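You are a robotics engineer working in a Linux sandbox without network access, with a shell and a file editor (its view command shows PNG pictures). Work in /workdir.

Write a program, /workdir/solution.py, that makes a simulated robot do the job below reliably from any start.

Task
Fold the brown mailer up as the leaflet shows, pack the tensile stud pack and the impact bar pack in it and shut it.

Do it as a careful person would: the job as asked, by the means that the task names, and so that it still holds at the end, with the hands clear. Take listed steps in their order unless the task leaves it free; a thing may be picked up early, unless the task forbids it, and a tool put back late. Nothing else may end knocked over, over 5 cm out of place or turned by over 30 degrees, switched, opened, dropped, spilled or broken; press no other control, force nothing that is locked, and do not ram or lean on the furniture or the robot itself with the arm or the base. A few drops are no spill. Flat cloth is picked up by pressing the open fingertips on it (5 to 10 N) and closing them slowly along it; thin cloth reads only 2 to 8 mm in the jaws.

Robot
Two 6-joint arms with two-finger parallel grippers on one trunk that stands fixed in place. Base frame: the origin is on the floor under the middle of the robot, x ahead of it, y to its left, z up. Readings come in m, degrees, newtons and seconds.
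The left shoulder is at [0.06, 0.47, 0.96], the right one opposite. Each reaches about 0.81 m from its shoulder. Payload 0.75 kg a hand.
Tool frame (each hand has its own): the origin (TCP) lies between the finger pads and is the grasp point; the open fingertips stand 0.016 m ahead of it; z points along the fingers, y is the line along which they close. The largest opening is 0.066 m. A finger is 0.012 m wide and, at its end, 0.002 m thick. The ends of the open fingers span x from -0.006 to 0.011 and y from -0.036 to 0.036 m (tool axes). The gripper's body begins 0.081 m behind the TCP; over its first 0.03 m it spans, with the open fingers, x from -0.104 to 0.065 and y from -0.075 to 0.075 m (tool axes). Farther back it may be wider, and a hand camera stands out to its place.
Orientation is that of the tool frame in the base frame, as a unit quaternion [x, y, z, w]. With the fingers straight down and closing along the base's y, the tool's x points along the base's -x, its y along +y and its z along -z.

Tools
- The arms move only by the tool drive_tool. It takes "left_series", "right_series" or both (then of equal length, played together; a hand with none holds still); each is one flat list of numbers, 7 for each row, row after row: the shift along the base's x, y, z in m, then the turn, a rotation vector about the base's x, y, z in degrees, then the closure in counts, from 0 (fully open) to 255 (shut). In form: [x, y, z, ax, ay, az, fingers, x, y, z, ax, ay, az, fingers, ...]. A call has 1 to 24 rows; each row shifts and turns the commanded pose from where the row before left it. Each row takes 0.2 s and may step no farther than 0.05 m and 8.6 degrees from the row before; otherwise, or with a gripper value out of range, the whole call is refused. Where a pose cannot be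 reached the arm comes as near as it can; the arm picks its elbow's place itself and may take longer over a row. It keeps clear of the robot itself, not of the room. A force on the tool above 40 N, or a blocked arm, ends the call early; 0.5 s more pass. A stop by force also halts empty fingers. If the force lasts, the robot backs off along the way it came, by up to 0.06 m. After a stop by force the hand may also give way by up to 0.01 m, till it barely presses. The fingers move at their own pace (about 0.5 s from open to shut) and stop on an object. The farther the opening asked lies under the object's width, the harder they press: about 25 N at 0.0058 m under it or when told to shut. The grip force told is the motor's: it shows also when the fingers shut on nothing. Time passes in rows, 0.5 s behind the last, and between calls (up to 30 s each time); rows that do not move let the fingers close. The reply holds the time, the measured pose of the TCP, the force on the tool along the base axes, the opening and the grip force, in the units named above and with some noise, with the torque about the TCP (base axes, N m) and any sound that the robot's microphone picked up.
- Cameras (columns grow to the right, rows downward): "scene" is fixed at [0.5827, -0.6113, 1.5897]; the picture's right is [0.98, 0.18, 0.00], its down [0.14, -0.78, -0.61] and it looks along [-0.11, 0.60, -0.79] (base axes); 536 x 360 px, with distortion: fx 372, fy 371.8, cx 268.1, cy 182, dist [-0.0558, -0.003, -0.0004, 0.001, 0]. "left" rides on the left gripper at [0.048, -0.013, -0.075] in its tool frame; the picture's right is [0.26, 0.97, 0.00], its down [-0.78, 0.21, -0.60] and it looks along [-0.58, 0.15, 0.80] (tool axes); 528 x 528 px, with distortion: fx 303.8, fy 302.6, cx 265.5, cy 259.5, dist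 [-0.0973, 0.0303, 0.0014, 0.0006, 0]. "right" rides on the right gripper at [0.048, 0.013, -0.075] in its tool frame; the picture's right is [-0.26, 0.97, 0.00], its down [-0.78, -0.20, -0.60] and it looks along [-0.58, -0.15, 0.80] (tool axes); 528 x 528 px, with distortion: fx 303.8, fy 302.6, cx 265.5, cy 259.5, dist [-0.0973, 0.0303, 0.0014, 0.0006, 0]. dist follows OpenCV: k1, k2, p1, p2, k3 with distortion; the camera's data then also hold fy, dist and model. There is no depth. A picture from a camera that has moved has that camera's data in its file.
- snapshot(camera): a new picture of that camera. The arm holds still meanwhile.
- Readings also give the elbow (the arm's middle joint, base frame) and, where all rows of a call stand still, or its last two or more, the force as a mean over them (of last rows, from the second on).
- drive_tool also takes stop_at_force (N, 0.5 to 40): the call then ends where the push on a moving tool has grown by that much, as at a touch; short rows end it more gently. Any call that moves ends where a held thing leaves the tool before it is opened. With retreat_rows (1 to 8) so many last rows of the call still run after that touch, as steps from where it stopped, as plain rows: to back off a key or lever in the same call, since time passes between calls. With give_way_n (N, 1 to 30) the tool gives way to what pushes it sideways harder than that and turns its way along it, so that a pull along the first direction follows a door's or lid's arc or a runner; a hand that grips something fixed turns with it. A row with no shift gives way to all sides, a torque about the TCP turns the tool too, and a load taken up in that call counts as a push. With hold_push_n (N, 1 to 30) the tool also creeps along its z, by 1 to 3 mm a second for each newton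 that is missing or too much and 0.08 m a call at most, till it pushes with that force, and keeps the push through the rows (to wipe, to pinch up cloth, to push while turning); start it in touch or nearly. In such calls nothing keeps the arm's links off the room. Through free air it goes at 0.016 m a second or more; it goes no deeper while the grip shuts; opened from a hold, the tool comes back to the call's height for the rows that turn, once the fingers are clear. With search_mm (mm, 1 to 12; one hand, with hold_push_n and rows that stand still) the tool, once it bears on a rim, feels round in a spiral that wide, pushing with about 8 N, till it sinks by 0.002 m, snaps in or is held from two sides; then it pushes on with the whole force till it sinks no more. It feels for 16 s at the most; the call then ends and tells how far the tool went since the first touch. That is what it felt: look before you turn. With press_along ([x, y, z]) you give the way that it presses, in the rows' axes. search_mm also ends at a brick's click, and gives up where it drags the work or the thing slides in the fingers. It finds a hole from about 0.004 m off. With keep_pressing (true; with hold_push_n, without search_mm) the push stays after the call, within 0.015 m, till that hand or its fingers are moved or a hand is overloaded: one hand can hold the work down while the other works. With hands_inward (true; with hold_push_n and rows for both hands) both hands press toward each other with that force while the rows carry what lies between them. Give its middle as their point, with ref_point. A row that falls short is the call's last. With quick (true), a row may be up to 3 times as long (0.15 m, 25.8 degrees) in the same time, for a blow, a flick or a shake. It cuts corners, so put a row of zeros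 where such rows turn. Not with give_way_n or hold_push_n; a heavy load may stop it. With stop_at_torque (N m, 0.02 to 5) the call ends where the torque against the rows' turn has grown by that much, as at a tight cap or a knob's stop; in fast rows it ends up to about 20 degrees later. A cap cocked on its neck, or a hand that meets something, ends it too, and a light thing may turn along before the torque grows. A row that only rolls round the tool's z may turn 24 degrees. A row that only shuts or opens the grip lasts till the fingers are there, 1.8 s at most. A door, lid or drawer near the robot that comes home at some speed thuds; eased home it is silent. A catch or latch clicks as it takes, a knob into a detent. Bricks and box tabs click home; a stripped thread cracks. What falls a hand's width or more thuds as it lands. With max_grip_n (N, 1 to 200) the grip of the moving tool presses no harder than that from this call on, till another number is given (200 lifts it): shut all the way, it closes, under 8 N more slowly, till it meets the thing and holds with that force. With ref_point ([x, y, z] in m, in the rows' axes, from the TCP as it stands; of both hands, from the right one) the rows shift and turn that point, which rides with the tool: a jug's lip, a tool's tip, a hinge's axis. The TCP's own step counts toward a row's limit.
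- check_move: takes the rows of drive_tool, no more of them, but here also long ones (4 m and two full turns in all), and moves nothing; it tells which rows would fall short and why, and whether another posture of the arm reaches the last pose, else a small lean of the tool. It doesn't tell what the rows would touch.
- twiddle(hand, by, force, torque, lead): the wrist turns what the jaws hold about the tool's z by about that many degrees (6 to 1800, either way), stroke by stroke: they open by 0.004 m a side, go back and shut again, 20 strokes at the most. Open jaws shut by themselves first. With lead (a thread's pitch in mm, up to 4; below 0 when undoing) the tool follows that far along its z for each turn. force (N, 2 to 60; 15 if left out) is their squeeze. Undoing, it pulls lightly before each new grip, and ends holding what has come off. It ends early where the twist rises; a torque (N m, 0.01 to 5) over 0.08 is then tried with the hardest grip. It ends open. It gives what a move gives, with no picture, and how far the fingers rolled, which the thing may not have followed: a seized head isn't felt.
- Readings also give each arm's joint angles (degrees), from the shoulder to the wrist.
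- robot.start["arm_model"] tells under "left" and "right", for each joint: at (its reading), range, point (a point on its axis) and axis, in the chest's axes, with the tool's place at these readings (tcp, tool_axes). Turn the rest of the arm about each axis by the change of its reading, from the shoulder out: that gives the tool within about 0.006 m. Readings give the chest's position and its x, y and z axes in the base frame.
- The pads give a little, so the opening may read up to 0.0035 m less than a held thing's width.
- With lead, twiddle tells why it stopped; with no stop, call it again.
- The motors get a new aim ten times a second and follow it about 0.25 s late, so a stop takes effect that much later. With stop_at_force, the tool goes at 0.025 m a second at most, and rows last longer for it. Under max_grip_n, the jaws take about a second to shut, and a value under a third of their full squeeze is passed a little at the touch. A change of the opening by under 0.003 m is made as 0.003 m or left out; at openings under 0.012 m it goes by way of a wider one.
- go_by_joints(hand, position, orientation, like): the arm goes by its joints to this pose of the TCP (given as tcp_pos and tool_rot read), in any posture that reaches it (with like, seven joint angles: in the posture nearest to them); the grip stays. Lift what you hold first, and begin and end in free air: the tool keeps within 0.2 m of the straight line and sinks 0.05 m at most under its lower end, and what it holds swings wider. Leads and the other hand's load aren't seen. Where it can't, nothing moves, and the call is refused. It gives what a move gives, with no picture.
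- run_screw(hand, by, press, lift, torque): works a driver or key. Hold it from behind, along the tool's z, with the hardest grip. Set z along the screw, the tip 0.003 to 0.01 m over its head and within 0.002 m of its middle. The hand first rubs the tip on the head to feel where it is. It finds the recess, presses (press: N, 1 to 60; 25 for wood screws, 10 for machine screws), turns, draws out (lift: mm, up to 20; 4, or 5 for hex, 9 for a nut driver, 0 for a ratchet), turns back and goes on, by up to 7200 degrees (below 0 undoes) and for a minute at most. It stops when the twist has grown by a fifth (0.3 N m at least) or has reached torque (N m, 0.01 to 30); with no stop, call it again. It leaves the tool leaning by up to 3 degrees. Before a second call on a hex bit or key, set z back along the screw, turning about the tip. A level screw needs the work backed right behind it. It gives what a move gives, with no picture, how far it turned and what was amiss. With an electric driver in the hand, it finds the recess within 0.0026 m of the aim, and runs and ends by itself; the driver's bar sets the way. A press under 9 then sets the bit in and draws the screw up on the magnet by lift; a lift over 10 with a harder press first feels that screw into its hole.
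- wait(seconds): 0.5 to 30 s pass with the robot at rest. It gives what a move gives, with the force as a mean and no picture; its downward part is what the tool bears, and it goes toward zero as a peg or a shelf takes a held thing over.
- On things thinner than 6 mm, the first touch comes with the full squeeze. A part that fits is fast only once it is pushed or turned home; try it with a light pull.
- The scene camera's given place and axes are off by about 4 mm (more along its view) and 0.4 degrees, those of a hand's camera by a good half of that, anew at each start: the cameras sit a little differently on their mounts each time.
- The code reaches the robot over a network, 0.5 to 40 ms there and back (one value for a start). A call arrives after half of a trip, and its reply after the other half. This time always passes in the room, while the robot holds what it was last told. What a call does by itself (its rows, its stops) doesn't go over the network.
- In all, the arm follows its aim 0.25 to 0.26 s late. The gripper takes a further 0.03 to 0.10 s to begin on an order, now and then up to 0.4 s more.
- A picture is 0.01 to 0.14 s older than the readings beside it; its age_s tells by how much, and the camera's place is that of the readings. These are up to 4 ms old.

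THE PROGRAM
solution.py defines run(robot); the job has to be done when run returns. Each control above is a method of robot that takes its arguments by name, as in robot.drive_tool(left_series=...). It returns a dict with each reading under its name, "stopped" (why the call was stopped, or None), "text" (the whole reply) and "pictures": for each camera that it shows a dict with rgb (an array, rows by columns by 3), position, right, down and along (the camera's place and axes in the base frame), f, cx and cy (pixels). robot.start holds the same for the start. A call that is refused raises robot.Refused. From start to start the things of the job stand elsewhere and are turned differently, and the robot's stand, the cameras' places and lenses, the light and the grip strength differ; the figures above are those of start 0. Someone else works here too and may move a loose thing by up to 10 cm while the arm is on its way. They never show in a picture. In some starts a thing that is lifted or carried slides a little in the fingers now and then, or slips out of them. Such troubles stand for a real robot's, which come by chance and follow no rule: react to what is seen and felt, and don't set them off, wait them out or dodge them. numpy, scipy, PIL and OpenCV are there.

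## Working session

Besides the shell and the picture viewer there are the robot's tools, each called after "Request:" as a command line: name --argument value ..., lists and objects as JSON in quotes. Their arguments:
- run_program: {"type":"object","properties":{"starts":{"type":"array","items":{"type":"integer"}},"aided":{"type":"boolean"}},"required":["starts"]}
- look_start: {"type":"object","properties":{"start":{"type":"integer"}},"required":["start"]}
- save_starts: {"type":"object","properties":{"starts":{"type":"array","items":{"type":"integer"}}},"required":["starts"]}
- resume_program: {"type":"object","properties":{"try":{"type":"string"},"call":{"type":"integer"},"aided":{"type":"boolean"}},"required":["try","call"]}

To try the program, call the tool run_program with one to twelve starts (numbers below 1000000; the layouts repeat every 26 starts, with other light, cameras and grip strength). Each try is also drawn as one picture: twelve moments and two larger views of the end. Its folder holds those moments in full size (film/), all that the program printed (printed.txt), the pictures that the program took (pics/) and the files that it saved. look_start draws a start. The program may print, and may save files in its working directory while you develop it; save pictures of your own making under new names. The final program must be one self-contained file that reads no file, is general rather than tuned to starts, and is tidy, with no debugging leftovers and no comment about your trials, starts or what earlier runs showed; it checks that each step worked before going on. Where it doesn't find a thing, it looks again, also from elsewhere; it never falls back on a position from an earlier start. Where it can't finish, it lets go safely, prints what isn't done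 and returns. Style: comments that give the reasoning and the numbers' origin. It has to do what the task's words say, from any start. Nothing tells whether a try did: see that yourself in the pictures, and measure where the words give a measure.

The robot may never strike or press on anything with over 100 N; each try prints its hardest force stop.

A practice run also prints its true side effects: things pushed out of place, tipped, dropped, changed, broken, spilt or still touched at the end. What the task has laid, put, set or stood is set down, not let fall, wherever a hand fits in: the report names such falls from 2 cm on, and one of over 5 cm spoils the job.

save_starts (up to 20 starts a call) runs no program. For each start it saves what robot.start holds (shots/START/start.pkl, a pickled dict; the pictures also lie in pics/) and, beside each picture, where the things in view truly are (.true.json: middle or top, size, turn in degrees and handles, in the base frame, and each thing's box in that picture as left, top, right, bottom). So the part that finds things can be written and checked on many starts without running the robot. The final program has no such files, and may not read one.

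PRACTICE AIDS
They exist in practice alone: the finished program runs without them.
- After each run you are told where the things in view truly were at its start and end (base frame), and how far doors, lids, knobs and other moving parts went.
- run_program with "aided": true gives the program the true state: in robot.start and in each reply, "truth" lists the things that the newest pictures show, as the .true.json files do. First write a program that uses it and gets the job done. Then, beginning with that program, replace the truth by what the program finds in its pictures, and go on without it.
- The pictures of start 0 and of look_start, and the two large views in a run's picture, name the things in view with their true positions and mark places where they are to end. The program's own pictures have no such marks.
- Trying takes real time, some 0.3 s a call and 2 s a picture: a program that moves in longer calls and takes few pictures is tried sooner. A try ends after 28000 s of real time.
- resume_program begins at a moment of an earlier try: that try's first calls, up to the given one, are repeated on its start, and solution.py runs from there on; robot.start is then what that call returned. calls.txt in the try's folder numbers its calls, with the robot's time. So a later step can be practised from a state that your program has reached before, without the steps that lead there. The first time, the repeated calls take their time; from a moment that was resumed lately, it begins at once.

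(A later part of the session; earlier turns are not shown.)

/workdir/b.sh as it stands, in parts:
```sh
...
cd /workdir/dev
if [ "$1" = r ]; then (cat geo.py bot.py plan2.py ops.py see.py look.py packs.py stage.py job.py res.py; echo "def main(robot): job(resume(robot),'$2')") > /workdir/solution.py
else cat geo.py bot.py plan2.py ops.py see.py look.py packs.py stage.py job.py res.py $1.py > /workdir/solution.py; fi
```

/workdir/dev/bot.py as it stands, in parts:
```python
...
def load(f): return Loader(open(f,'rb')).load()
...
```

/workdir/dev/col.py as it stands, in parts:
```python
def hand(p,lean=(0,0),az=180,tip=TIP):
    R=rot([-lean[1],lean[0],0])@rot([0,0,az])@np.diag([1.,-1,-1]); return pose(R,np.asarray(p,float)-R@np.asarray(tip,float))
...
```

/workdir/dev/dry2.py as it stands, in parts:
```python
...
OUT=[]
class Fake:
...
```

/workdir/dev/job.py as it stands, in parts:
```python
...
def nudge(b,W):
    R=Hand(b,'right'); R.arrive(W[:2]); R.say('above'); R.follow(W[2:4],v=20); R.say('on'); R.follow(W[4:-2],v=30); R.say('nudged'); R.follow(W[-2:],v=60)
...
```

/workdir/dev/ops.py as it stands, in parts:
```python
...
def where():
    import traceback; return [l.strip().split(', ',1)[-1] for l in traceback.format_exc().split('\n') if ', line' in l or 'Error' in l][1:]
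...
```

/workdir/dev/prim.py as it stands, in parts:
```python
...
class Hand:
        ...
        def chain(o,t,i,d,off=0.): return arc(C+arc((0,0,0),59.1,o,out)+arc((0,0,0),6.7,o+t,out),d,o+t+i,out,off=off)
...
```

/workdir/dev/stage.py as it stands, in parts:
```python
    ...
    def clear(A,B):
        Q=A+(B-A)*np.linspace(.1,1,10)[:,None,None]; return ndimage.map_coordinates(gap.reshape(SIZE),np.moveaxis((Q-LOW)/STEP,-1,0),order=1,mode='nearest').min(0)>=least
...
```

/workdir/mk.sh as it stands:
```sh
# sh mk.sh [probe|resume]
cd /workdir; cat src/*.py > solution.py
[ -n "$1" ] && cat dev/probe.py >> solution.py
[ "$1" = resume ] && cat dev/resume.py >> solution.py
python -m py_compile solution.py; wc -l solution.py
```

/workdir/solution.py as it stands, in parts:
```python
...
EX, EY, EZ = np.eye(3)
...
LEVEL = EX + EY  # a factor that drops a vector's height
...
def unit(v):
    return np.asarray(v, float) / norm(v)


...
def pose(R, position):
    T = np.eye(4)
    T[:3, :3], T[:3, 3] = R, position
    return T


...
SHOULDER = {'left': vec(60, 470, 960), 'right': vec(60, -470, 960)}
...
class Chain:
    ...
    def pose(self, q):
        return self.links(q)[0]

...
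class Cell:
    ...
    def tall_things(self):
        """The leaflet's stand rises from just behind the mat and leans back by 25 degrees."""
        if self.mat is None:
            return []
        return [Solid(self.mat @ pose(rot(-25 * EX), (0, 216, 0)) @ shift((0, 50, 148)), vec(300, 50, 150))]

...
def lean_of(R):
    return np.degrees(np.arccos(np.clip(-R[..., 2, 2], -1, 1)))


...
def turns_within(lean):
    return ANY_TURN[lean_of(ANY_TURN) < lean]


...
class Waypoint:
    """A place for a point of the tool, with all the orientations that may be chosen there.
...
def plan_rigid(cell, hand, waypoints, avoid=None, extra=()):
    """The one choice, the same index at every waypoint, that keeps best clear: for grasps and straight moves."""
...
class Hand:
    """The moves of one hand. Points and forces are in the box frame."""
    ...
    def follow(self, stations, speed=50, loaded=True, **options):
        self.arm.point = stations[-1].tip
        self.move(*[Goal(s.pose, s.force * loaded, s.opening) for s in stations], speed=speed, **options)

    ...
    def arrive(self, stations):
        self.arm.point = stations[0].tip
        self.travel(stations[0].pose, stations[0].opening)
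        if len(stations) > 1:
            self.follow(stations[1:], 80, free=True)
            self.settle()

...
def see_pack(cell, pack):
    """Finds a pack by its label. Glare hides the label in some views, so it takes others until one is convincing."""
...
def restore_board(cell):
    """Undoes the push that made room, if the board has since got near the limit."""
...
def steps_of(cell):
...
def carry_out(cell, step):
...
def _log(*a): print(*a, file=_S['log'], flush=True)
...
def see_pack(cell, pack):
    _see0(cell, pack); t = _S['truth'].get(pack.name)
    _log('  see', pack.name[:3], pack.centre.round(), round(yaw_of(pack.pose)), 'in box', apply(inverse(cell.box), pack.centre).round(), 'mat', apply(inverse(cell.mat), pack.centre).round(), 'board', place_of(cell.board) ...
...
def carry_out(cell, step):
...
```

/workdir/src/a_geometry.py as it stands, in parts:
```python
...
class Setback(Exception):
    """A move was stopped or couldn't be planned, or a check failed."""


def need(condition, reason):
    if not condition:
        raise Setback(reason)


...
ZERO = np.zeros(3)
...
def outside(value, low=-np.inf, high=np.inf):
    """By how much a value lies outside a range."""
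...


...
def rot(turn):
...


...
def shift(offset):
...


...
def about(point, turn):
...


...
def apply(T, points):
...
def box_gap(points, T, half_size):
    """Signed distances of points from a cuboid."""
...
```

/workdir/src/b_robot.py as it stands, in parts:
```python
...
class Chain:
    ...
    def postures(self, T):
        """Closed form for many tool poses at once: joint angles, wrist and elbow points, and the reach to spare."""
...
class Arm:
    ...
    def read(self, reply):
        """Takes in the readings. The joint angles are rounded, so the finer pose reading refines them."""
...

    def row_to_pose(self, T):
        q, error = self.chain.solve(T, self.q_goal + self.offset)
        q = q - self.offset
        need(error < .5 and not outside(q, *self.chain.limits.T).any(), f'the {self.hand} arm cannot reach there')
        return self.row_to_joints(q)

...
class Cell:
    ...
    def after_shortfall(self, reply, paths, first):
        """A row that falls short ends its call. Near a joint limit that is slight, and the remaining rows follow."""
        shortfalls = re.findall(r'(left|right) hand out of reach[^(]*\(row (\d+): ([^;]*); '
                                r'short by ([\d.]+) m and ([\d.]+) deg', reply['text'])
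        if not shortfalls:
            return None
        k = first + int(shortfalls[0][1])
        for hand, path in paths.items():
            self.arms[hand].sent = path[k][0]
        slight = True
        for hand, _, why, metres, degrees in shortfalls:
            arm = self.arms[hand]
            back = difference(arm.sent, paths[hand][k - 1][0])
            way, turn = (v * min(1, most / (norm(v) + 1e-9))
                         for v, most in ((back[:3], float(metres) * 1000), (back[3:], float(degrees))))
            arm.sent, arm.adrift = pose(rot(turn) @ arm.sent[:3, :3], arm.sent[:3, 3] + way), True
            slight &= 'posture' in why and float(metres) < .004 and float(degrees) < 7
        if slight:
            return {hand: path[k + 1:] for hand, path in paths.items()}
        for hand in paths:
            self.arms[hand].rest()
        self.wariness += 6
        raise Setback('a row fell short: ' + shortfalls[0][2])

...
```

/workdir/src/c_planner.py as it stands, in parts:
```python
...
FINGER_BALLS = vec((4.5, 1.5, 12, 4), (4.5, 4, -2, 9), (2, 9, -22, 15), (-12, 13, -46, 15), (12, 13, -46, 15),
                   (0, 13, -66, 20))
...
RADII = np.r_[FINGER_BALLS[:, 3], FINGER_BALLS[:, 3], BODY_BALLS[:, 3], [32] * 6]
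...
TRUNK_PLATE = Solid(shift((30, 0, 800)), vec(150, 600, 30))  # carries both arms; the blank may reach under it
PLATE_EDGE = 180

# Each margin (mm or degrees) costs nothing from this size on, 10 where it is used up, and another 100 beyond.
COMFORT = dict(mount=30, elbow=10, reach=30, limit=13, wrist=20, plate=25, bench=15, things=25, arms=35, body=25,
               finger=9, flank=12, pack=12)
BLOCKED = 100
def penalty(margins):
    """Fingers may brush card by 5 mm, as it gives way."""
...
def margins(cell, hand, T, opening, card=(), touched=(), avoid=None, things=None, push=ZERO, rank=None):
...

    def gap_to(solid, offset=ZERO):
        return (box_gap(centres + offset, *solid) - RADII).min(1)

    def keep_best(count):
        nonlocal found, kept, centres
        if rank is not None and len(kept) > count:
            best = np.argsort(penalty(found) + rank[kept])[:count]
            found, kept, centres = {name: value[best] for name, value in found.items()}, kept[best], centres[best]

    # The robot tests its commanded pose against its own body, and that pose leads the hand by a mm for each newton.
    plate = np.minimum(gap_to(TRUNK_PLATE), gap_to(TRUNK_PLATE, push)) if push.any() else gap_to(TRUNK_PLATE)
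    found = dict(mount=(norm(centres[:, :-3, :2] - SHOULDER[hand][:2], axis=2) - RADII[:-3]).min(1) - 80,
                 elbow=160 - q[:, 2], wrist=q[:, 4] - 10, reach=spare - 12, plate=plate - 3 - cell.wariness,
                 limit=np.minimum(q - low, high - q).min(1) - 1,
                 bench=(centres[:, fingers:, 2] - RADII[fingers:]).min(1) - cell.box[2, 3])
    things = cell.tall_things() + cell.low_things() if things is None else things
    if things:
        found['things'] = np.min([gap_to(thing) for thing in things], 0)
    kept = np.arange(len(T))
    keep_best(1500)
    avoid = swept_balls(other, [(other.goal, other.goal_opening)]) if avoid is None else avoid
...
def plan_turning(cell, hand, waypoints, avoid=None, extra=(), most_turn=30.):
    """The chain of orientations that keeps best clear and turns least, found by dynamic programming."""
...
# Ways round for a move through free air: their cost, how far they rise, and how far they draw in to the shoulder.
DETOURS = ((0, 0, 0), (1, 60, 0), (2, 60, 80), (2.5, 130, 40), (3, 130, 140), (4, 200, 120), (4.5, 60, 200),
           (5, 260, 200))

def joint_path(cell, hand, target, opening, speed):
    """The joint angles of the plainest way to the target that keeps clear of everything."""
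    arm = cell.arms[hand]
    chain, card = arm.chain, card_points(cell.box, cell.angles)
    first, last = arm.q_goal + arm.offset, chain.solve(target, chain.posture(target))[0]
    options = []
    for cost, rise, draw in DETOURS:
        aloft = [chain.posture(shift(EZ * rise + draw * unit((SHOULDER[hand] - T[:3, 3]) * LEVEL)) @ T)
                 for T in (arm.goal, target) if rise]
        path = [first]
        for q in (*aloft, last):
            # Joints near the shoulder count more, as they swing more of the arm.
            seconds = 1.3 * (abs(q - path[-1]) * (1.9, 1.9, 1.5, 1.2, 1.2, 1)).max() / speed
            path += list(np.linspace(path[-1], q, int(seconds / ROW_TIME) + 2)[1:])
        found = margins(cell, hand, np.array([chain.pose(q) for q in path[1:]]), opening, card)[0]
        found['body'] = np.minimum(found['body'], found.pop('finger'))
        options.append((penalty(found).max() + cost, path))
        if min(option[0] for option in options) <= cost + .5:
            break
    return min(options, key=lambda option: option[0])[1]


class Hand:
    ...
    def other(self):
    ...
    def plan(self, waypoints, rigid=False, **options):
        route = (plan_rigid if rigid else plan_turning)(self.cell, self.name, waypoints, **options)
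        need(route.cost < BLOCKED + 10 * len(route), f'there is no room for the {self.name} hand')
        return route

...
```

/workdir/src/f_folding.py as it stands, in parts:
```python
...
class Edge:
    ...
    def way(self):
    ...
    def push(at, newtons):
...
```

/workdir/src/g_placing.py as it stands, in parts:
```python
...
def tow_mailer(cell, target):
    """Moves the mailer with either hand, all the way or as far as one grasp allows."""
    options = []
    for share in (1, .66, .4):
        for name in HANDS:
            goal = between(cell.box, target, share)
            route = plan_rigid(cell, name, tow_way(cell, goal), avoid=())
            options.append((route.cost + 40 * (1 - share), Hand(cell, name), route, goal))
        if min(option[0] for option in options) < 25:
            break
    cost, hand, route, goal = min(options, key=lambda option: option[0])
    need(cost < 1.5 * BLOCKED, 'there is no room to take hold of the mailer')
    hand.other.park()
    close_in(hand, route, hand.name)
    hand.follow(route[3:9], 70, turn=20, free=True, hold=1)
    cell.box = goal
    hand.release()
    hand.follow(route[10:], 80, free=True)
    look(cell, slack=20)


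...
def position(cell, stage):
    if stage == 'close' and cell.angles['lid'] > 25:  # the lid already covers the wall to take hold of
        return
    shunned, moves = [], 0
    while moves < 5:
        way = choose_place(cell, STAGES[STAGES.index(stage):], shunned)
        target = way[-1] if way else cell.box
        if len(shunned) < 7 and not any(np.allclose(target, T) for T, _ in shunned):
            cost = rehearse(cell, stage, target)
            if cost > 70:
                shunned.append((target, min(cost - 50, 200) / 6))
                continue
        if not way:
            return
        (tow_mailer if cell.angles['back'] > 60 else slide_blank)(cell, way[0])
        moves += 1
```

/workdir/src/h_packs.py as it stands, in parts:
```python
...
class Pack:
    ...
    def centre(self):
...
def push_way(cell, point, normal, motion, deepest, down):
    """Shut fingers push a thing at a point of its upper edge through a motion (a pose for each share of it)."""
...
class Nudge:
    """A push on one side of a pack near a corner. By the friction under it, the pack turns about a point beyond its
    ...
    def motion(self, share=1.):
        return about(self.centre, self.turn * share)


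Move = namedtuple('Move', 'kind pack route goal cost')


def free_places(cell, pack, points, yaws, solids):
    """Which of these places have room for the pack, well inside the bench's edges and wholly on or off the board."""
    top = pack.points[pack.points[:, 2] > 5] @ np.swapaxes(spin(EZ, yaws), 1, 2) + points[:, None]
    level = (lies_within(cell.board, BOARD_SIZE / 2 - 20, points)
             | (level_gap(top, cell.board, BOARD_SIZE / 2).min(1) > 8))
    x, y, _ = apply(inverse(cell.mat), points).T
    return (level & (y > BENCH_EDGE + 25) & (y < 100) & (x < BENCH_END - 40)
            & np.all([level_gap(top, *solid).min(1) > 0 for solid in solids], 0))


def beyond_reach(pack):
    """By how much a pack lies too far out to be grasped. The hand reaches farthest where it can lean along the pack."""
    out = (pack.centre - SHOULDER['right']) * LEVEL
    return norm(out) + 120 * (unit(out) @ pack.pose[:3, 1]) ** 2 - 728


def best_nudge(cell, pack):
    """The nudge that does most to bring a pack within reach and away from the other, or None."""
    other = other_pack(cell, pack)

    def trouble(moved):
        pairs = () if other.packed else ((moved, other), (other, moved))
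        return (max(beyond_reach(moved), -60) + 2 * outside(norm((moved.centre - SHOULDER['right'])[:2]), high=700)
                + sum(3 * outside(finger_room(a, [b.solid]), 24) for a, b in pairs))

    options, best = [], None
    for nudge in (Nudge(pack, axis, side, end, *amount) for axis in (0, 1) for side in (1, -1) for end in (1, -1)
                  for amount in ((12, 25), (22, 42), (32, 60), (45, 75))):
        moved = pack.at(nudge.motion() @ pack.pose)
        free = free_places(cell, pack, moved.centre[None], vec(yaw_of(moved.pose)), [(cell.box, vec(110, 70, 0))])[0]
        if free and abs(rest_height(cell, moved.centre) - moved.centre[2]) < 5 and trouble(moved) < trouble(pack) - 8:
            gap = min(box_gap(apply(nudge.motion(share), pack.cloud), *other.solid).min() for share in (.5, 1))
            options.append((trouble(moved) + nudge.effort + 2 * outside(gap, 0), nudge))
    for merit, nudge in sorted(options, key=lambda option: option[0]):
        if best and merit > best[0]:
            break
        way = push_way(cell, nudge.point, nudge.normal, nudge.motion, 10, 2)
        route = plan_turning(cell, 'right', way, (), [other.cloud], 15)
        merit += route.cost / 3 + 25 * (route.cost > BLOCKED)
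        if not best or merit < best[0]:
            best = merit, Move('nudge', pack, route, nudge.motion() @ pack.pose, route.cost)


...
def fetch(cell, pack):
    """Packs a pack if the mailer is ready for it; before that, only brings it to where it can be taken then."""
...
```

```bash
cd /workdir && cp -r src old/src11 && python - <<'E'
def sub(f,a,b):
    s=open(f).read(); assert s.count(a)==1,(f,a,s.count(a)); open(f,'w').write(s.replace(a,b))
c='src/c_planner.py'
sub(c,"""PLATE_EDGE = 180
""","""PLATE_EDGE = 180
# How far each ball has to keep from that plate. The robot allows more room for the camera, the body's fifth ball.
PLATE_BERTH = np.where(np.arange(len(RADII)) == 2 * len(FINGER_BALLS) + 4, 12, 3)
""")
sub(c,"""    def gap_to(solid, offset=ZERO):
        return (box_gap(centres + offset, *solid) - RADII).min(1)
""","""    def gap_to(solid, offset=ZERO, berth=0):
        return (box_gap(centres + offset, *solid) - RADII - berth).min(1)
""")
sub(c,"""    plate = np.minimum(gap_to(TRUNK_PLATE), gap_to(TRUNK_PLATE, push)) if push.any() else gap_to(TRUNK_PLATE)
""","""    plate = np.min([gap_to(TRUNK_PLATE, lead, PLATE_BERTH) for lead in [ZERO] + [push] * bool(push.any())], 0)
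""")
sub(c,"plate=plate - 3 - cell.wariness","plate=plate - cell.wariness")
sub(c,"""DETOURS = ((0, 0, 0), (1, 60, 0), (2, 60, 80), (2.5, 130, 40), (3, 130, 140), (4, 200, 120), (4.5, 60, 200),
           (5, 260, 200))""","""DETOURS = ((0, 0, 0), (1, 60, 0), (2, 60, 80), (2.5, 130, 40), (3, 130, 140), (3.5, 130, -40), (4, 200, 120),
           (4.5, 60, 200), (5, 260, 200), (5.5, 200, -80))""")
sub(c,"""        options.append((penalty(found).max() + cost, path))
""","""        options.append((penalty({name: margin.min() for name, margin in found.items()}) + cost, path))
""")
sub(c,"""        need(route.cost < BLOCKED + 10 * len(route), f'there is no room for the {self.name} hand')
""","""        need(route.cost < BLOCKED + 10 * len(route), f'there is no room for the {self.name} hand', NoRoom)
""")
a='src/a_geometry.py'
sub(a,"""def need(condition, reason):
    if not condition:
        raise Setback(reason)
""","""class NoRoom(Setback):
    \"\"\"A move couldn't be planned, so it wasn't begun.\"\"\"


def need(condition, reason, failure=Setback):
    if not condition:
        raise failure(reason)
""")
sub(a,"A move was stopped or couldn't be planned, or a check failed.","A move was stopped, or a check failed.")
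b='src/b_robot.py'
sub(b,"self.wariness += 6","self.wariness = min(self.wariness + 6, 12)")
sub(b,"""    def row_to_pose(self, T):
        q, error""","""    def reaches(self, T):
        q, _, _, spare = self.chain.postures(T[None])
        return spare[0] > 2 and not outside(q[0] - self.offset, *(self.chain.limits + (.2, -.2)).T).any()

    def row_to_pose(self, T):
        q, error""")
g='src/g_placing.py'
sub(g,"'there is no room to take hold of the mailer')","'there is no room to take hold of the mailer', NoRoom)")
sub(g,"""        (tow_mailer if cell.angles['back'] > 60 else slide_blank)(cell, way[0])
""","""        try:
            (tow_mailer if cell.angles['back'] > 60 else slide_blank)(cell, way[0])
        except NoRoom:
            shunned.append((target, 25))
""")
h='src/h_packs.py'
sub(h,"""        if not best or merit < best[0]:
""","""        if all(cell.arms['right'].reaches(station.pose) for station in route) and (not best or merit < best[0]):
""")
E
python /tmp/a3.py 2>&1 | head -30; cat src/e_looking.py | sed -n 1,260p
```

```text
runs/113_start188 7.9032090485246105 from [ 207.9 -125.7  890.6] [ 87.3   5.1 140.8 -97.1  42.7  80. ] to [309.6 -93.4 914.2] [ 40.7  18.2 135.1 132.9  57.3 -31.2]
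0 0 0 34 171.0 {'plate': (-42, 15, 72)}
1 60 0 37 114.4 {'plate': (-5, 16, 72)}
2 60 80 42 243.2 {'mount': (-42, 5, 104), 'elbow': (10, 5, 25), 'plate': (-1, 15, 72)}
2.5 130 40 39 140.2 {'mount': (-30, 5, 104)}
3 130 140 46 321.2 {'mount': (-111, 16, 104), 'elbow': (8, 33, 25)}
3.5 130 -40 37 0.0 {}
4 200 120 45 320.1 {'mount': (-111, 10, 104)}
4.5 60 200 50 450.0 {'mount': (-111, 29, 104), 'elbow': (-8, 38, 25), 'plate': (10, 19, 72), 'limit': (9, 38, 42)}
5 260 200 58 320.4 {'mount': (-111, 19, 104)}
5.5 200 -80 37 0.0 {}
runs/111_start165 8.07293678591432 from [ 233.5 -145.1  916.2] [ 80.2  -2.5 143.4 -92.9  38.4  40.1] to [ 309.4 -119.6  899.7] [ 31.9  24.1 134.2 119.1  70.5 -37.6]
0 0 0 32 166.3 {'plate': (-39, 16, 75)}
1 60 0 35 113.6 {'mount': (3, 2, 121), 'plate': (-4, 17, 75)}
2 60 80 38 222.8 {'mount': (-75, 5, 121), 'elbow': (9, 5, 26), 'plate': (4, 18, 75)}
2.5 130 40 38 181.4 {'mount': (-56, 5, 121)}
3 130 140 45 319.1 {'mount': (-110, 18, 121), 'elbow': (6, 32, 26)}
3.5 130 -40 35 0.7 {'mount': (22, 5, 121)}
4 200 120 44 319.7 {'mount': (-111, 15, 121)}
4.5 60 200 55 436.9 {'mount': (-111, 16, 121), 'elbow': (-6, 44, 26), 'limit': (11, 44, 42)}
5 260 200 62 320.3 {'mount': (-111, 22, 121)}
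5.5 200 -80 36 0.0 {}
# ----------------------------------------------------------------------------------------------------------------------
# Looking at the mailer
# ----------------------------------------------------------------------------------------------------------------------

VIEW_TURNS = downward_turns(66, 11, 30)
STILL = .5  # seconds for the arm to come to rest, since a picture is older than its readings
GOOD_FIT = .68  # of the silhouette; the right pose and creases mostly meet over 0.8 of it


def view_poses(cell, hand, target, distances, clearance):
    """Tool poses that show the target in the upper part of the picture, beyond the fingers; with joints and cost."""
    mount = cell.arms[hand].camera_mount
    T = np.concatenate([Waypoint(target, VIEW_TURNS, tip=apply(mount, unit((0, -.3, 1)) * d)).T for d in distances])
    T = T[T[:, 2, 3] > cell.box[2, 3] + clearance]
    found, q, kept = margins(cell, hand, T, OPEN, card_points(cell.box, cell.angles), rank=np.zeros(len(T)))
    found['body'] = np.minimum(found['body'], found['finger']) - 20  # the card may not be quite where it is thought
    return T[kept], q, penalty(found)


def doubt_after(cell, camera, focus):
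    """How uncertain a view would leave the mailer's pose and the creases in focus."""
    seen = sights(Mailer(cell.box, cell.angles), camera)
    if seen is None:
        return 99.
    J = seen.jacobian[:, [0, 1, 5] + [6 + CREASES.index(name) for name in focus]]
    information = (J.T * np.where(seen.silhouette, 1, .2) / 9) @ J + np.eye(J.shape[1]) / 25
    good_enough, weight = np.r_[.3, .3, .05, [.5] * len(focus)], np.r_[1, 1, 1, [3] * len(focus)]
    return np.log1p(np.diag(np.linalg.inv(information)) / good_enough) @ weight


def go_to_lookout(cell, hand, focus):
    """Of a dozen handy views from the hand's own side, takes the one that tells most."""
    arm = cell.arms[hand]
    T, q, cost = view_poses(cell, hand, apply(cell.box, (0, 25, 35)), (300, 370), 110)
    cost += norm((T - PARK[hand])[:, :3, 3], axis=1) / 40 + (abs(q - arm.q_goal) * (1, 1, 1, 1, 1, .7)).max(1) / 50
    eyes, rank, options = (T @ arm.camera_mount)[:, :3, 3], cost.copy(), []
    for _ in range(12):
        i = rank.argmin()
        options.append((cost[i] + doubt_after(cell, cell.hand_camera(hand, T[i]), focus), i))
        rank[norm(eyes - eyes[i], axis=1) < 50] += 3
        rank[i] = np.inf
    Hand(cell, hand).travel(T[min(options)[1]], OPEN)


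def track(mailer, cameras, ranges, doubts, either=()):
    """Fits the mailer: first the panels whose creases are about known, then the others one by one, then all."""
    mailer.unknown = [name for state in either or [ranges] for name in state]
    fit(mailer, cameras, sliding(10, 10 / 3), (9, 6, 4, 3), doubts)
    mailer.unknown = []

    def borne_out(state):
        mailer.angles.update(state)
        return support(mailer, cameras, next(iter(state)), 2.5)

    if either:
        state = max(either, key=borne_out)
        mailer.angles.update(state)
        if state is not either[0]:  # a side wall that has sprung open: its narrow top is too small to be scanned
            outer, _, inner = state
            ranges = {**ranges, **{name: (state[name] - 24, state[name] + 24) for name in (outer, inner)}}
    for name in CREASES:
        if name in ranges:
            scan_crease(mailer, cameras, name, *ranges[name])
    return fit(mailer, cameras, sliding(3, 1), (4, 3, 2, 2), {**doubts, **dict.fromkeys(ranges, 5.)})


def seek_mailer(cell, camera):
    """The mailer where a picture suggests it, up to twice as far from its known place as someone may move it."""
    mailer = Mailer(cell.box, cell.angles)
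    search(mailer, camera, places_near(cell.box, 200, 10, 48, 6), 8, 120)
    search(mailer, camera, places_near(mailer.pose, 16, 4, 8, 2), 6)
    return mailer


def look(cell, ranges=None, hands=HANDS, move=True, slack=0, focus=(), doubts=None, either=()):
    """Brings the mailer's pose and creases up to date from new pictures.

    ranges   the creases that may have changed, each with (lowest, highest[, step]) of its angle
    slack    how far the mailer may have slid, if by more than a few mm
    either   the states that a double wall may be in, the hoped-for one first
    """
    ranges = ranges or {}
    if move:
        for hand in hands:
            go_to_lookout(cell, hand, [*ranges, *focus])
    cell.wait(STILL)
    cameras = [cell.snapshot(name) for name in (*hands, 'scene')]
    locked = [name for side in SIDES if side.hand in cell.latched for name in side.ears + side.walls]
    doubts = {**{name: 2. for name in CREASES if name not in locked}, **(doubts or {})}
    mailer = Mailer(cell.box, cell.angles)
    if slack:
        search(mailer, cameras[-1], places_near(cell.box, slack, 6, slack * .6, 3), 6)
    options = [(track(mailer, cameras, ranges, doubts, either), mailer)]
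    if options[0][0] < GOOD_FIT:
        # Someone may have moved the mailer, or a wall that isn't locked yet may have fallen back.
        moved = seek_mailer(cell, cameras[-1])
        wide = {name: (min(angle, 0) - 24, 100, 3) for name, angle in cell.angles.items()
                if angle > 4 or name in ranges or name == 'lid'}
        wide.update({name: span for name, span in ranges.items() if span[1] > 100})
        for fallen in [Mailer(T, cell.angles) for T in (cell.box, moved.pose) if not cell.latched]:
            options.append((track(fallen, cameras, wide, doubts) - .05, fallen))
        options.append((track(moved, cameras, ranges, doubts, either), moved))
    mailer = max(options, key=lambda option: option[0])[1]
    cell.box, cell.angles = mailer.pose, mailer.angles


def glance(cell, hand):
    """Makes sure, just before a touch, that the mailer still lies where it was seen."""
    def fitted(mailer):
        return fit(mailer, cameras, sliding(4, 1.5), (5, 3, 2), dict.fromkeys(CREASES, 1.)), mailer

    cameras = [cell.snapshot(hand), cell.snapshot('scene')]
    share, mailer = fitted(Mailer(cell.box, cell.angles))
    if share < GOOD_FIT:  # it may only be hidden; or it has slid along some of its edges, which then still fit
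        share_elsewhere, elsewhere = fitted(seek_mailer(cell, cameras[-1]))
        if share_elsewhere > share + .15:
            share, mailer = share_elsewhere, elsewhere
    moved = difference(cell.box, mailer.pose)
    need(mailer.edges_seen < 40 or (share > .3 and norm(moved[:2]) < 5 and abs(moved[5]) < 2.5), 'the mailer has moved')


# ----------------------------------------------------------------------------------------------------------------------
# The first survey. The hands truly are some mm and degrees from their readings, which is too much for 2.8 mm card.
# ----------------------------------------------------------------------------------------------------------------------

BOARD_RISE = 6.6  # from the blank's mid-plane up to the board's top


def board_model(T):
    return Plate(T, BOARD_SIZE, (.6, .4, -1), .16)


def find_blank(cell, camera):
    """Seeks the flat blank wherever both hands could work on it."""
    blank = Mailer(cell.lying_at(330, 100, -45))
    if search(blank, camera, grid((190, 480, 11), (-60, 330, 11), (-130, 50, 4)), 9) < .4:
        return None
    return blank.pose if fit(blank, [camera], sliding(20), (5, 3, 2, 2)) > .4 else None


def find_surroundings(cell, camera):
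    """The green mat lies under the blank and gives the bench's edges; the board with the packs lies to its right."""
    z = cell.box[2, 3]
    mat = Plate(shift(EZ * (z - SKIN)), MAT_SIZE, (-.5, 1, -.5), .12)
    search(mat, camera, places_near(upright(cell.box[:3, 3], -45), 200, 10, 0, 1), 9, 80)  # the bench runs diagonally
    search(mat, camera, places_near(mat.pose, 20, 5, 15, 3), 7, 80)
    fit(mat, [camera], sliding(20), (4, 3, 2))
    board = board_model(shift(EZ * (z + BOARD_RISE)))
    places = grid((270, 490, 8), (-190, 90, 8), (0, 180, 6))
    places[:, :2] = apply(mat.pose, places * LEVEL)[:, :2]
    search(board, camera, places, 8, 60)
    fit(board, [camera], sliding(20), (4, 3, 2))
    cell.mat, cell.board = mat.pose, board.pose


def check_board(cell, camera):
    """The board is loose, so its place is checked whenever a camera has enough of it in view."""
    board = board_model(cell.board)
    share = fit(board, [camera], sliding(8), (12, 8, 5, 3, 2))
    if board.edges_seen < 30:
        return
    for reach, turn in ((36, 8), (120, 36)):
        if share < .85:  # a board that has slid along two of its sides still meets about 0.6 of its outline
            elsewhere = board_model(cell.board)
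            if search(elsewhere, camera, places_near(cell.board, reach, 6, turn, 4), 6, 60) > .4:
                share_there = fit(elsewhere, [camera], sliding(8), (12, 8, 5, 3, 2))
                if share_there > share + .1 and elsewhere.edges_seen >= 30:
                    share, board = share_there, elsewhere
    if share > .7 and np.diag(board.covariance)[:2].max() < 1:
        cell.board = board.pose


def calibration_poses(cell, hand):
    """Nine views of the blank that differ as much as they can in the joints' angles, in a handy order."""
    arm = cell.arms[hand]
    T, q, cost = view_poses(cell, hand, apply(cell.box, (-30 if hand == 'left' else 30, 30, 0)), (200, 260, 320), 65)
    rays = (T @ arm.camera_mount - cell.box)[:, :3, 3]
    # Postures like those of the work, steep enough views, and none from over the trunk's plate.
    cost = (cost + (outside(abs(q[:, 3]), high=100) + outside(q[:, 2], 0, 138) + outside(q[:, 1], -12, 99)) / 3
            + outside(rays[:, 2] / norm(rays, axis=1), .45) * 50 + outside(T[:, 0, 3], PLATE_EDGE + 10) / 5)
    T, q = T[cost < cost.min() + 3], q[cost < cost.min() + 3]
    scaled = q / (25, 20, 25, 40, 30, 80)
    novelty, chosen = norm(scaled - scaled.mean(0), axis=1), []
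    while len(chosen) < 9 and novelty.max() > 0:
        i = novelty.argmax()
        seen, apart = sights(Mailer(cell.box), cell.hand_camera(hand, T[i])), norm(scaled - scaled[i], axis=1)
        if seen and len(seen.pixels) > 130:
            chosen.append(i)
            novelty = np.minimum(novelty, apart)
        else:
            novelty[apart < .4] = 0
    here = arm.q_goal
    while chosen:
        i = chosen.pop(abs(q[chosen] - here).max(1).argmin())
        here = q[i]
        yield T[i]


def sight_blank(camera, box):
    """The blank as it appears to a camera whose aim is known only to about ten degrees; None if it isn't found."""
    turns = grid((-10.5, 11, 1.5), (-10.5, 11, 1.5), (-12, 13, 3))
    R = rot(turns @ camera.pose[:3, :3].T)
    T = poses(R @ box[:3, :3], camera.eye + R @ (box[:3, 3] - camera.eye))
    scores = silhouette_scores(Mailer(box), camera, T, 8, 140)
    for _ in range(4):
        best = scores.argmax()
        blank = Mailer(T[best])
        if fit(blank, [camera], (20, 20, 20, 4, 4, 4), (18, 12, 9, 6, 4, 3, 2, 2)) > .7 and blank.edges_met > 60:
            return blank
        scores[(abs(turns - turns[best]) < (3.1, 3.1, 6.1)).all(1)] = -1
    return None


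def gather_views(cell):
    views = []
    for name in HANDS:
        hand = Hand(cell, name)
        for T in calibration_poses(cell, name):
            if attempt(hand.travel, T, OPEN, 60):
                cell.wait(STILL)
                camera = cell.snapshot(name)
                views.append((camera, sight_blank(camera, cell.box)))
        hand.travel(PARK[name], OPEN, 60)
    return [(camera, blank) for camera, blank in views if blank]


# How far an arm may be off, by the robot's description: six joint offsets, the camera's shift and turn on its mount,
# and the shift and tilt of the arm's stand. Then the same for the blank's x, y, z and yaw.
ARM_DOUBT = vec(1, 1, 1, 3, 3, 3, 2.5, 2.5, 2.5, .25, .25, .25, 4, 4, 3, .35, .35)
BLANK_DOUBT = vec(30, 30, 10, 3)


def calibrate(arms, views, box):
    """Each arm's (joint offsets, camera mount, stand) and the blank's pose that agree best; and each view's misfit."""
    floor = np.diag([.4, .4, .4, .1, .1, .1]) ** 2  # play in the joints, which no picture removes
    weights = [np.linalg.inv(np.linalg.cholesky(blank.covariance[:6, :6] + floor)) for _, blank in views]
    doubt = np.r_[ARM_DOUBT, ARM_DOUBT, BLANK_DOUBT]

    def unpack(x):
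        fitted = {hand: (v[:6], pose(rot(v[9:12]), v[6:9]) @ arms[hand].camera_mount,
                         shift(v[12:15]) @ about(SHOULDER[hand], (*v[15:], 0)))
                  for hand, v in zip(HANDS, np.split(x[:-4], 2))}
        return fitted, pose(rot(EZ * x[-1]) @ box[:3, :3], box[:3, 3] + x[-4:-1])

    def misfits(x):
        fitted, true_box = unpack(x)
        rows = []
        for (camera, blank), weight in zip(views, weights):
            offset, mount, stand = fitted[camera.hand]
            true_camera = stand @ arms[camera.hand].nominal.pose(camera.q + offset) @ mount
            rows.append(weight @ difference(blank.pose, camera.pose @ inverse(true_camera) @ true_box))
        return np.array(rows)

    x = least_squares(lambda x: np.r_[misfits(x).ravel(), x / doubt], 0 * doubt, loss='soft_l1', f_scale=2.).x
    return *unpack(x), norm(misfits(x), axis=1)


def survey(cell):
    """Finds the blank, the mat and the board, and calibrates both arms and the scene camera against the blank."""
    for hand in HANDS:
```

```bash
cd /workdir && cat > /tmp/a5.py <<'E'
import sys
args=sys.argv[1:]; sys.argv=sys.argv[:1]
exec(open('/workdir/dev/dry2.py').read())
def _revive(v):
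    if isinstance(v, list): return [_revive(x) for x in v]
    if not isinstance(v, dict): return v
    v = {k: _revive(x) for k, x in v.items()}
    if '__class__' not in v: return v
    c = globals()[v.pop('__class__')]; o = c.__new__(c); vars(o).update(v); return o
for a in args:
    dx,dy=map(float,a.split(','))
    c=Cell.__new__(Cell); vars(c).update(_revive(pickle.load(open('/workdir/runs/113_start181/state_213.pkl','rb')))); c.robot=Fake()
    p=c.packs[1]; X=shift((dx,dy,0)); p.pose=X@p.pose; c.board=X@c.board
    OUT.clear(); t=time.time()
    try: fetch(c,p); end='handy' if p.handy else 'not handy'
    except Setback as e: end=f'STOP {e}'
    print(a,end,round(time.time()-t),*OUT,p.centre.round(),flush=True)
E
export OMP_NUM_THREADS=1; (python /tmp/a5.py 2.5,0 5,3 8,6 > /tmp/o1 2>&1 &  python /tmp/a5.py 12,9 20,15 0,0 > /tmp/o2 2>&1; wait); cat /tmp/o1 /tmp/o2; cat dev/resume.py
```

```text
2.5,0 handy 8 nudge-i99 nudge-i37 aside-i2 in-i13 [ 545. -140.  757.]
5,3 handy 9 nudge-i115 nudge-i40 aside-i3 in-i13 [ 545. -140.  757.]
8,6 handy 9 nudge-i136 nudge-i48 aside-i4 in-i13 [ 561. -140.  757.]
12,9 handy 9 nudge-i182 nudge-i60 aside-i5 in-i13 [ 560. -140.  757.]
20,15 STOP the impact bar pack cannot be reached 5 in-i2920 [661. -47. 757.]
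0,0 handy 5 nudge-i183 aside-i5 in-i12 [ 531. -125.  757.]
def run(robot):
    import glob, os
    t = robot.start['time']; found = []
    for f in glob.glob('/workdir/runs/*/log.txt'):
        for m in re.finditer(r'MARK (.*) call (\d+) t (\d+)', open(f).read()):
            s = f'{os.path.dirname(f)}/state_{m[2]}.pkl'
            if abs(int(m[3]) - t) < 3 and os.path.exists(s):
                try: v = _revive(_pickle.load(open(s, 'rb'))); found.append((sum(norm(v['arms'][h].reported[:3, 3] - np.array(robot.start[h + '_tcp_pos']) * 1000) for h in HANDS), len(found), s, m[1], v, int(m[2])))
                except Exception: pass
    d, _, s, task, v, n = min(found); _log('RESUME', s, task, d); cell = Cell.__new__(Cell); vars(cell).update(v); cell.robot = robot; _S['n'] = n
    steps = steps_of(cell); steps = steps[[x.task for x in steps].index(task):]
    for step in steps: carry_out(cell, step)
    restore_board(cell)
```

```bash
cd /workdir && sh mk.sh resume && python - <<'E'
s=open('/workdir/solution.py').read()
s=s.replace("""    steps = steps_of(cell); steps = steps[[x.task for x in steps].index(task):]
    for step in steps: carry_out(cell, step)
    restore_board(cell)""","""    pack = cell.packs[1]; hand = Hand(cell, 'right')
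    for press, far in ((5, 25), (3, 15), (8, 15)):
        see_pack(cell, pack)
        home = unit((SHOULDER['right'] - pack.centre) * LEVEL)
        point = pack.centre + home * min((pack.size[:2] / 2 - 13) / abs(home @ pack.pose[:3, :2])) + EZ * pack.size[2] / 2
        turns = turns_within(56)
        def at(share, up=0, push=0):
            return Waypoint(point + home * far * share + EZ * up, turns, normal=-EZ, things=cell.tall_things(), cost=(1 + turns[:, 2, 2]) * 3, world=True, force=(home * .4 * share - EZ) * push @ cell.box[:3, :3])
        route = plan_rigid(cell, 'right', [at(0, 55), at(0, 12), at(0), at(0, 0, press), at(.5, 0, press), at(1, 0, press), at(1), at(1, 16), at(1, 55)])
        _log('drag', press, far, route.cost, lean_of(route[0].R), 'want', (pack.centre + home * far).round())
        hand.arrive(route[:2])
        for stations, speed in ((route[2:4], 15), (route[4:6], 20), (route[6:], 60)):
            hand.follow(stations, speed, hold=1)
    see_pack(cell, pack)
""")
open('/workdir/solution.py','w').write(s)
E
```

```text
3596 solution.py
```

Request:
resume_program --try "113_start181" --call 213

```text
start 181: the program ran to its end; ended at 451 s after 35 calls; force stops 0; side effects: none; picture: runs/114_start181/film.png
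truly, at the start (base frame, m): brown mailer middle [0.38, 0.102, 0.741], turned -56.0 degrees; tensile stud pack middle [0.572, -0.138, 0.756], turned 135.0 degrees; brown mailer inside top [0.383, 0.104, 0.743], turned -56.0 degrees; impact bar pack middle [0.64, -0.07, 0.756], turned 135.0 degrees; brown mailer left outer wall middle [0.309, 0.208, 0.741], turned to 0.0 degrees (shut 90.0, open 0.0); brown mailer left front ear middle [0.237, 0.154, 0.741], turned to -0.0 degrees (shut 90.0, open 0.0); brown mailer left wall top middle [0.29, 0.236, 0.741], turned to 0.0 degrees (shut 90.0, open 0.0); brown mailer front wall middle [0.304, 0.051, 0.741], turned to 0.0 degrees (shut 90.0, open 0.0); brown mailer left back ear middle [0.386, 0.254, 0.741], turned to 0.0 degrees (shut 90.0, open 0.0); brown mailer left inner wall middle [0.272, 0.262, 0.741], turned to 0.0 degrees (shut 90.0, open 0.0); brown mailer back wall middle [0.456, 0.153, 0.741], turned to -0.0 degrees (shut 90.0, open 0.0); brown mailer right outer wall middle [0.451, -0.004, 0.741], turned to 0.0 degrees (shut 90.0, open 0.0); brown mailer left lid wing middle [0.47, 0.294, 0.741], turned to 0.0 degrees (shut 90.0, open 0.0); brown mailer right front ear middle [0.373, -0.05, 0.741], turned to -0.0 degrees (shut 90.0, open 0.0); brown mailer lid middle [0.53, 0.203, 0.741], turned to -0.0 degrees (shut 90.0, open 0.0); brown mailer right back ear middle [0.522, 0.051, 0.741], turned to 0.0 degrees (shut 90.0, open 0.0)
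truly, at the end (base frame, m): brown mailer middle [0.364, 0.118, 0.742], turned -58.0 degrees; tensile stud pack middle [0.632, -0.283, 0.748], turned 179.0 degrees; brown mailer inside top [0.368, 0.12, 0.743], turned -58.0 degrees; impact bar pack middle [0.602, -0.096, 0.756], turned 136.0 degrees; dispatch board middle [0.608, -0.103, 0.744], turned 136.0 degrees; brown mailer right inner wall middle [0.466, -0.047, 0.742], turned to -0.0 degrees (shut 90.0, open 0.0); brown mailer right wall top middle [0.449, -0.019, 0.742], turned to -0.0 degrees (shut 90.0, open 0.0); brown mailer right back ear middle [0.505, 0.061, 0.742], turned to 0.0 degrees (shut 90.0, open 0.0); brown mailer right outer wall middle [0.432, 0.009, 0.742], turned to 0.0 degrees (shut 90.0, open 0.0); brown mailer right lid wing middle [0.576, 0.121, 0.742], turned to 0.0 degrees (shut 90.0, open 0.0); brown mailer right front ear middle [0.352, -0.033, 0.742], turned to 0.0 degrees (shut 90.0, open 0.0); brown mailer left back ear middle [0.376, 0.269, 0.742], turned to 0.0 degrees (shut 90.0, open 0.0); brown mailer left wall top middle [0.28, 0.255, 0.742], turned to 0.0 degrees (shut 90.0, open 0.0); brown mailer left inner wall middle [0.263, 0.282, 0.742], turned to 0.0 degrees (shut 90.0, open 0.0); brown mailer left outer wall middle [0.297, 0.227, 0.742], turned to 0.0 degrees (shut 90.0, open 0.0); brown mailer left lid wing middle [0.462, 0.306, 0.742], turned to 0.0 degrees (shut 90.0, open 0.0)
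truly, parts that move: brown mailer left outer wall turns from 90 (shut) to 0 (open) degrees: 0 at the start, 0 to 0 on the way, 0 at the end; brown mailer left front ear turns from 90 (shut) to 0 (open) degrees: -0 at the start, -0 to -0 on the way, 0 at the end; brown mailer left wall top turns from 90 (shut) to 0 (open) degrees: 0 at the start, 0 to 0 on the way, 0 at the end; brown mailer front wall turns from 90 (shut) to 0 (open) degrees: 0 at the start, 0 to 0 on the way, 0 at the end; brown mailer left back ear turns from 90 (shut) to 0 (open) degrees: 0 at the start, 0 to 0 on the way, 0 at the end; brown mailer left inner wall turns from 90 (shut) to 0 (open) degrees: 0 at the start, 0 to 0 on the way, 0 at the end; brown mailer back wall turns from 90 (shut) to 0 (open) degrees: -0 at the start, -0 to -0 on the way, -0 at the end; brown mailer right outer wall turns from 90 (shut) to 0 (open) degrees: 0 at the start, 0 to 0 on the way, 0 at the end
```

```bash
cd /workdir; cut -c1-200 runs/114_start181/log.txt
```

```text
RESUME /workdir/runs/113_start181/state_213.pkl bring the impact bar pack within reach 0.6605551275463442
214 travel:1048<view_pack:2702<see_pack:2726 r [294.   99.1 104.5] e[ 0.5 -0.1 -1. ] F[-0.1  0.6  0.8] w66
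  see imp [643. -62. 756.] 137 in box [305. 138.  15.] mat [352. -50.  16.] board [610. -97. 137.] None
drag 5 25 13.066847857748947 45.00000000000001 want [623. -76. 756.]
217 travel:1048<arrive:1065 r [305.9 124.9  80.2] e[ 0.3 -1.6 -1.6] F[ 0.  -3.1  1. ] w0
218 arrive:1067 r [306.3 125.3  37.8] e[ 0.8 -1.3 -1. ] F[-0.1 -0.3 -2.3] w0
219 settle:1059<arrive:1068 r [306.2 125.6  38.1] e[ 0.7 -1.  -0.7] F[-0.1 -0.6 -2.6] w0
220 settle:1059<arrive:1068 r [306.2 125.6  38.1] e[ 0.6 -0.9 -0.7] F[-0.1 -0.6 -2.5] w0
221 settle:1059<arrive:1068 r [305.8 126.   38.6] e[ 0.2 -0.5 -0.3] F[-0.  -0.6 -2.7] w0
222  r [306.1 128.4  28.1] e[0.6 1.9 1.2] F[-0.1 -1.1 -4.6] w0
223  r [306.7 102.1  27.8] e[0.1 0.5 1. ] F[ 0.1 -3.1 -1.4] w0
224  r [304.9 103.4  85.2] e[-1.8  1.8  3.3] F[0.1 6.2 0.2] w0
225 travel:1048<view_pack:2702<see_pack:2726 r [276.8  95.   92.2] e[-1.4  1.5 -0.2] F[-0.1  3.7  0.3] w66
  see imp [626. -74. 756.] 137 in box [306. 117.  15.] mat [349. -70.  16.] board [610. -97. 137.] None
drag 3 15 5.682084022060209 36.00000000000001 want [614. -82. 756.]
228 travel:1048<arrive:1065 r [304.2 104.6  77.8] e[-2.3 -1.5 -3.7] F[ 1.  -8.1  7.9] w0
229 travel:1048<arrive:1065 r [304.6 106.6  79.7] e[-1.9  0.5 -1.8] F[ 0.3 -1.9 -0.1] w0
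230 arrive:1067 r [306.8 105.7  38.1] e[ 0.3 -0.3 -0.4] F[-0.  -2.7 -0.9] w0
231  r [306.1 105.9  26. ] e[-0.4 -0.2 -0.5] F[-0.2  2.6 -5.7] w0
232  r [306.7  89.5  25.9] e[-0.4 -1.6 -0.7] F[ 0.1 -1.7 -4.1] w0
233  r [308.5  92.1  84.8] e[1.4 1.  3.3] F[-0.6  6.4 -5. ] w0
234 travel:1048<view_pack:2702<see_pack:2726 r [295.2  81.   99.8] e[ 1.1  0.2 -0.1] F[-0.  -0.7 -1.6] w66
  see imp [617. -80. 757.] 137 in box [306. 106.  15.] mat [346. -81.  16.] board [610. -96. 136.] None
drag 8 15 5.1565411518764215 36.00000000000001 want [605. -89. 757.]
237 travel:1048<arrive:1065 r [303.1  83.3  88.5] e[ -3.8 -11.8   7.5] F[ -2.   85.8 -84.9] w0
238 travel:1048<arrive:1065 r [308.7  94.   82.7] e[ 1.8 -1.   1.8] F[-0.3 -0.6  0.6] w0
239 arrive:1067 r [308.5  95.2  34.8] e[ 1.6  0.1 -3.1] F[-0.2 -3.2  3.1] w0
240 settle:1059<arrive:1068 r [309.1  94.5  37.3] e[ 2.1 -0.6 -0.6] F[-0.4  2.2 -1.7] w0
241 settle:1059<arrive:1068 r [306.9  95.1  39.5] e[-0.1  0.   1.5] F[ 0.  -2.4  2.5] w0
242 settle:1059<arrive:1068 r [307.9  94.8  38.1] e[ 0.9 -0.2  0.2] F[-0.1 -1.   0.6] w0
243  r [307.   96.   25.2] e[ 0.1  0.9 -0.8] F[ 0.  -1.6 -7.5] w0
244  r [308.5  79.3  25.1] e[ 0.8 -0.8 -0.9] F[ 0.  -3.9 -6.6] w0
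245  r [306.3  82.4  82.9] e[-1.3  2.3  1.9] F[ 0.2 -0.6  0.8] w0
246 travel:1048<view_pack:2702<see_pack:2726 r [296.7  66.7  99.7] e[-2.   1.5  1.4] F[ 0.2  1.5 -1.9] w66
  see imp [604. -90. 756.] 137 in box [307.  90.  15.] mat [343. -97.  16.] board [609. -97. 136.] None
```

```bash
cd /workdir && python - <<'E'
def sub(f,a,b):
    s=open(f).read(); assert s.count(a)==1,(f,a,s.count(a)); open(f,'w').write(s.replace(a,b))
h='src/h_packs.py'
sub(h,"""        return about(self.centre, self.turn * share)

""","""        return about(self.centre, self.turn * share)

    def way(self, cell):
        return push_way(cell, self.point, self.normal, self.motion, 10, 2)


class Drag:
    \"\"\"Shut fingers press on a pack's top near its leading rim and draw it along, since they grip it better than the
    board does. This serves where the pack's far side is out of reach.\"\"\"

    effort, press = 12, 6

    def __init__(self, pack, direction, far):
        lead = min((pack.size[:2] / 2 - 13) / np.maximum(abs(direction @ pack.pose[:3, :2]), .01))
        self.point = pack.centre + direction * lead + EZ * pack.size[2] / 2
        self.direction, self.far = direction, far

    def motion(self, share=1.):
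        return shift(self.direction * self.far * share)

    def way(self, cell):
        turns, down, along = turns_within(56), -EZ * self.press, self.direction * self.press * .3
        return [Waypoint(apply(self.motion(share), self.point) + EZ * up, turns, normal=-EZ, things=cell.tall_things(),
                         cost=(1 + turns[:, 2, 2]) * 3, world=True, force=force @ cell.box[:3, :3])
                for share, up, force in ((0, 55, ZERO), (0, 12, ZERO), (0, 0, ZERO), (0, 0, down), (.2, 0, down + along),
                                         (1, 0, down + along), (1, 0, ZERO), (1, 16, ZERO), (1, 55, ZERO))]


def nudges_of(pack):
    home = unit((SHOULDER['right'] - pack.centre) * LEVEL)
    return ([Nudge(pack, axis, side, end, *amount) for axis in (0, 1) for side in (1, -1) for end in (1, -1)
             for amount in ((12, 25), (22, 42), (32, 60), (45, 75))]
            + [Drag(pack, rot(EZ * bearing) @ home, far) for bearing in range(-90, 91, 30) for far in (25, 45, 70)])

""")
sub(h,"""    for nudge in (Nudge(pack, axis, side, end, *amount) for axis in (0, 1) for side in (1, -1) for end in (1, -1)
                  for amount in ((12, 25), (22, 42), (32, 60), (45, 75))):
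""","""    for nudge in nudges_of(pack):
""")
sub(h,"""        way = push_way(cell, nudge.point, nudge.normal, nudge.motion, 10, 2)
        route = plan_turning(cell, 'right', way, (), [other.cloud], 15)
""","""        route = plan_turning(cell, 'right', nudge.way(cell), (), [other.cloud], 15)
""")
sub(h,'"""The nudge that does most to bring','"""The nudge or drag that does most to bring')
E
sed -i 's/OUT.append(f.{m.kind}-{m.pack.name\[0\]}{m.cost:.0f}.)/OUT.append(f"{m.kind if len(m.route)!=9 else \x27drag\x27}-{m.pack.name[0]}{m.cost:.0f}")/' dev/dry2.py; grep -n "def choose_move" dev/dry2.py
export OMP_NUM_THREADS=1; (python /tmp/a5.py 2.5,0 5,3 35,25 > /tmp/o1 2>&1 &  python /tmp/a5.py 12,9 20,15 50,35 > /tmp/o2 2>&1; wait); cat /tmp/o1 /tmp/o2; awk 'length>120{print FILENAME": "FNR}' src/*.py
(ONLY=ready python dev/dry2.py $(seq 0 2 25) > /tmp/o1 2>&1 &  ONLY=ready python dev/dry2.py $(seq 1 2 25) > /tmp/o2 2>&1; wait); sort -n /tmp/o1 /tmp/o2
```

```text
25:def choose_move(c,p): m=_cm(c,p); OUT.append(f"{m.kind if len(m.route)!=9 else 'drag'}-{m.pack.name[0]}{m.cost:.0f}"); return m
2.5,0 handy 6 drag-i11 nudge-i6 aside-i1 in-i13 [ 545. -140.  757.]
5,3 handy 6 drag-i12 nudge-i6 aside-i1 in-i13 [ 545. -140.  757.]
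35,25 handy 7 drag-i55 nudge-i28 aside-i1 in-i10 [ 545. -185.  747.]
12,9 handy 7 drag-i16 nudge-i8 aside-i1 in-i13 [ 560. -140.  757.]
20,15 handy 8 drag-i26 nudge-i14 aside-i1 in-i22 [ 590. -155.  757.]
50,35 STOP the impact bar pack cannot be reached 11 in-i3632 [691. -27. 757.]
src/h_packs.py: 349
0 ok 2 in-t30 aside-i13 in-i7
1 ok 7 aside-t1 in-t29 drag-i3 aside-i3 in-i7
2 ok 3 in-t33 nudge-i18 aside-i13 in-i4
3 ok 6 aside-t15 in-t32 nudge-i53 aside-i3 in-i12
4 ok 4 in-i5 aside-t14 aside-t1 in-t30
5 ok 7 aside-i1 in-i8 aside-t16 in-t28
6 ok 7 aside-i3 in-i8 aside-t11 in-t28
7 ok 6 aside-t1 in-t30 aside-i10 in-i8
8 ok 1 in-t28 nudge-i26 in-i14
9 ok 2 in-i15 aside-t38 in-t36
10 ok 2 in-t31 aside-i14 in-i4
11 ok 7 nudge-i3 in-i22 nudge-t72 aside-t17 in-t33
12 ok 2 in-i9 aside-t6 in-t28
13 ok 3 room24 in-i7 aside-t0 in-t31
14 ok 6 aside-i4 in-i8 aside-t3 in-t41
15 ok 0 in-t28 in-i12
16 ok 7 room-1 aside-t19 in-t31 nudge-i67 aside-i5 in-i5
17 ok 10 aside-i3 in-i15 aside-t17 in-t56
18 ok 7 push_board:80 room-1 aside-i1 in-i7 aside-t1 in-t33
19 ok 2 in-t29 aside-i1 in-i15
20 ok 2 in-t39 nudge-i8 aside-i12 in-i11
21 ok 5 aside-i4 in-i11 aside-t16 in-t33
22 ok 7 in-i14 nudge-t48 nudge-t73 aside-t14 in-t31
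23 ok 2 in-t32 aside-i6 in-i7
24 ok 6 room15 aside-i8 in-i18 nudge-t62 aside-t9 in-t31
25 ok 5 aside-t23 in-t38 nudge-i75 aside-i4 in-i12
```

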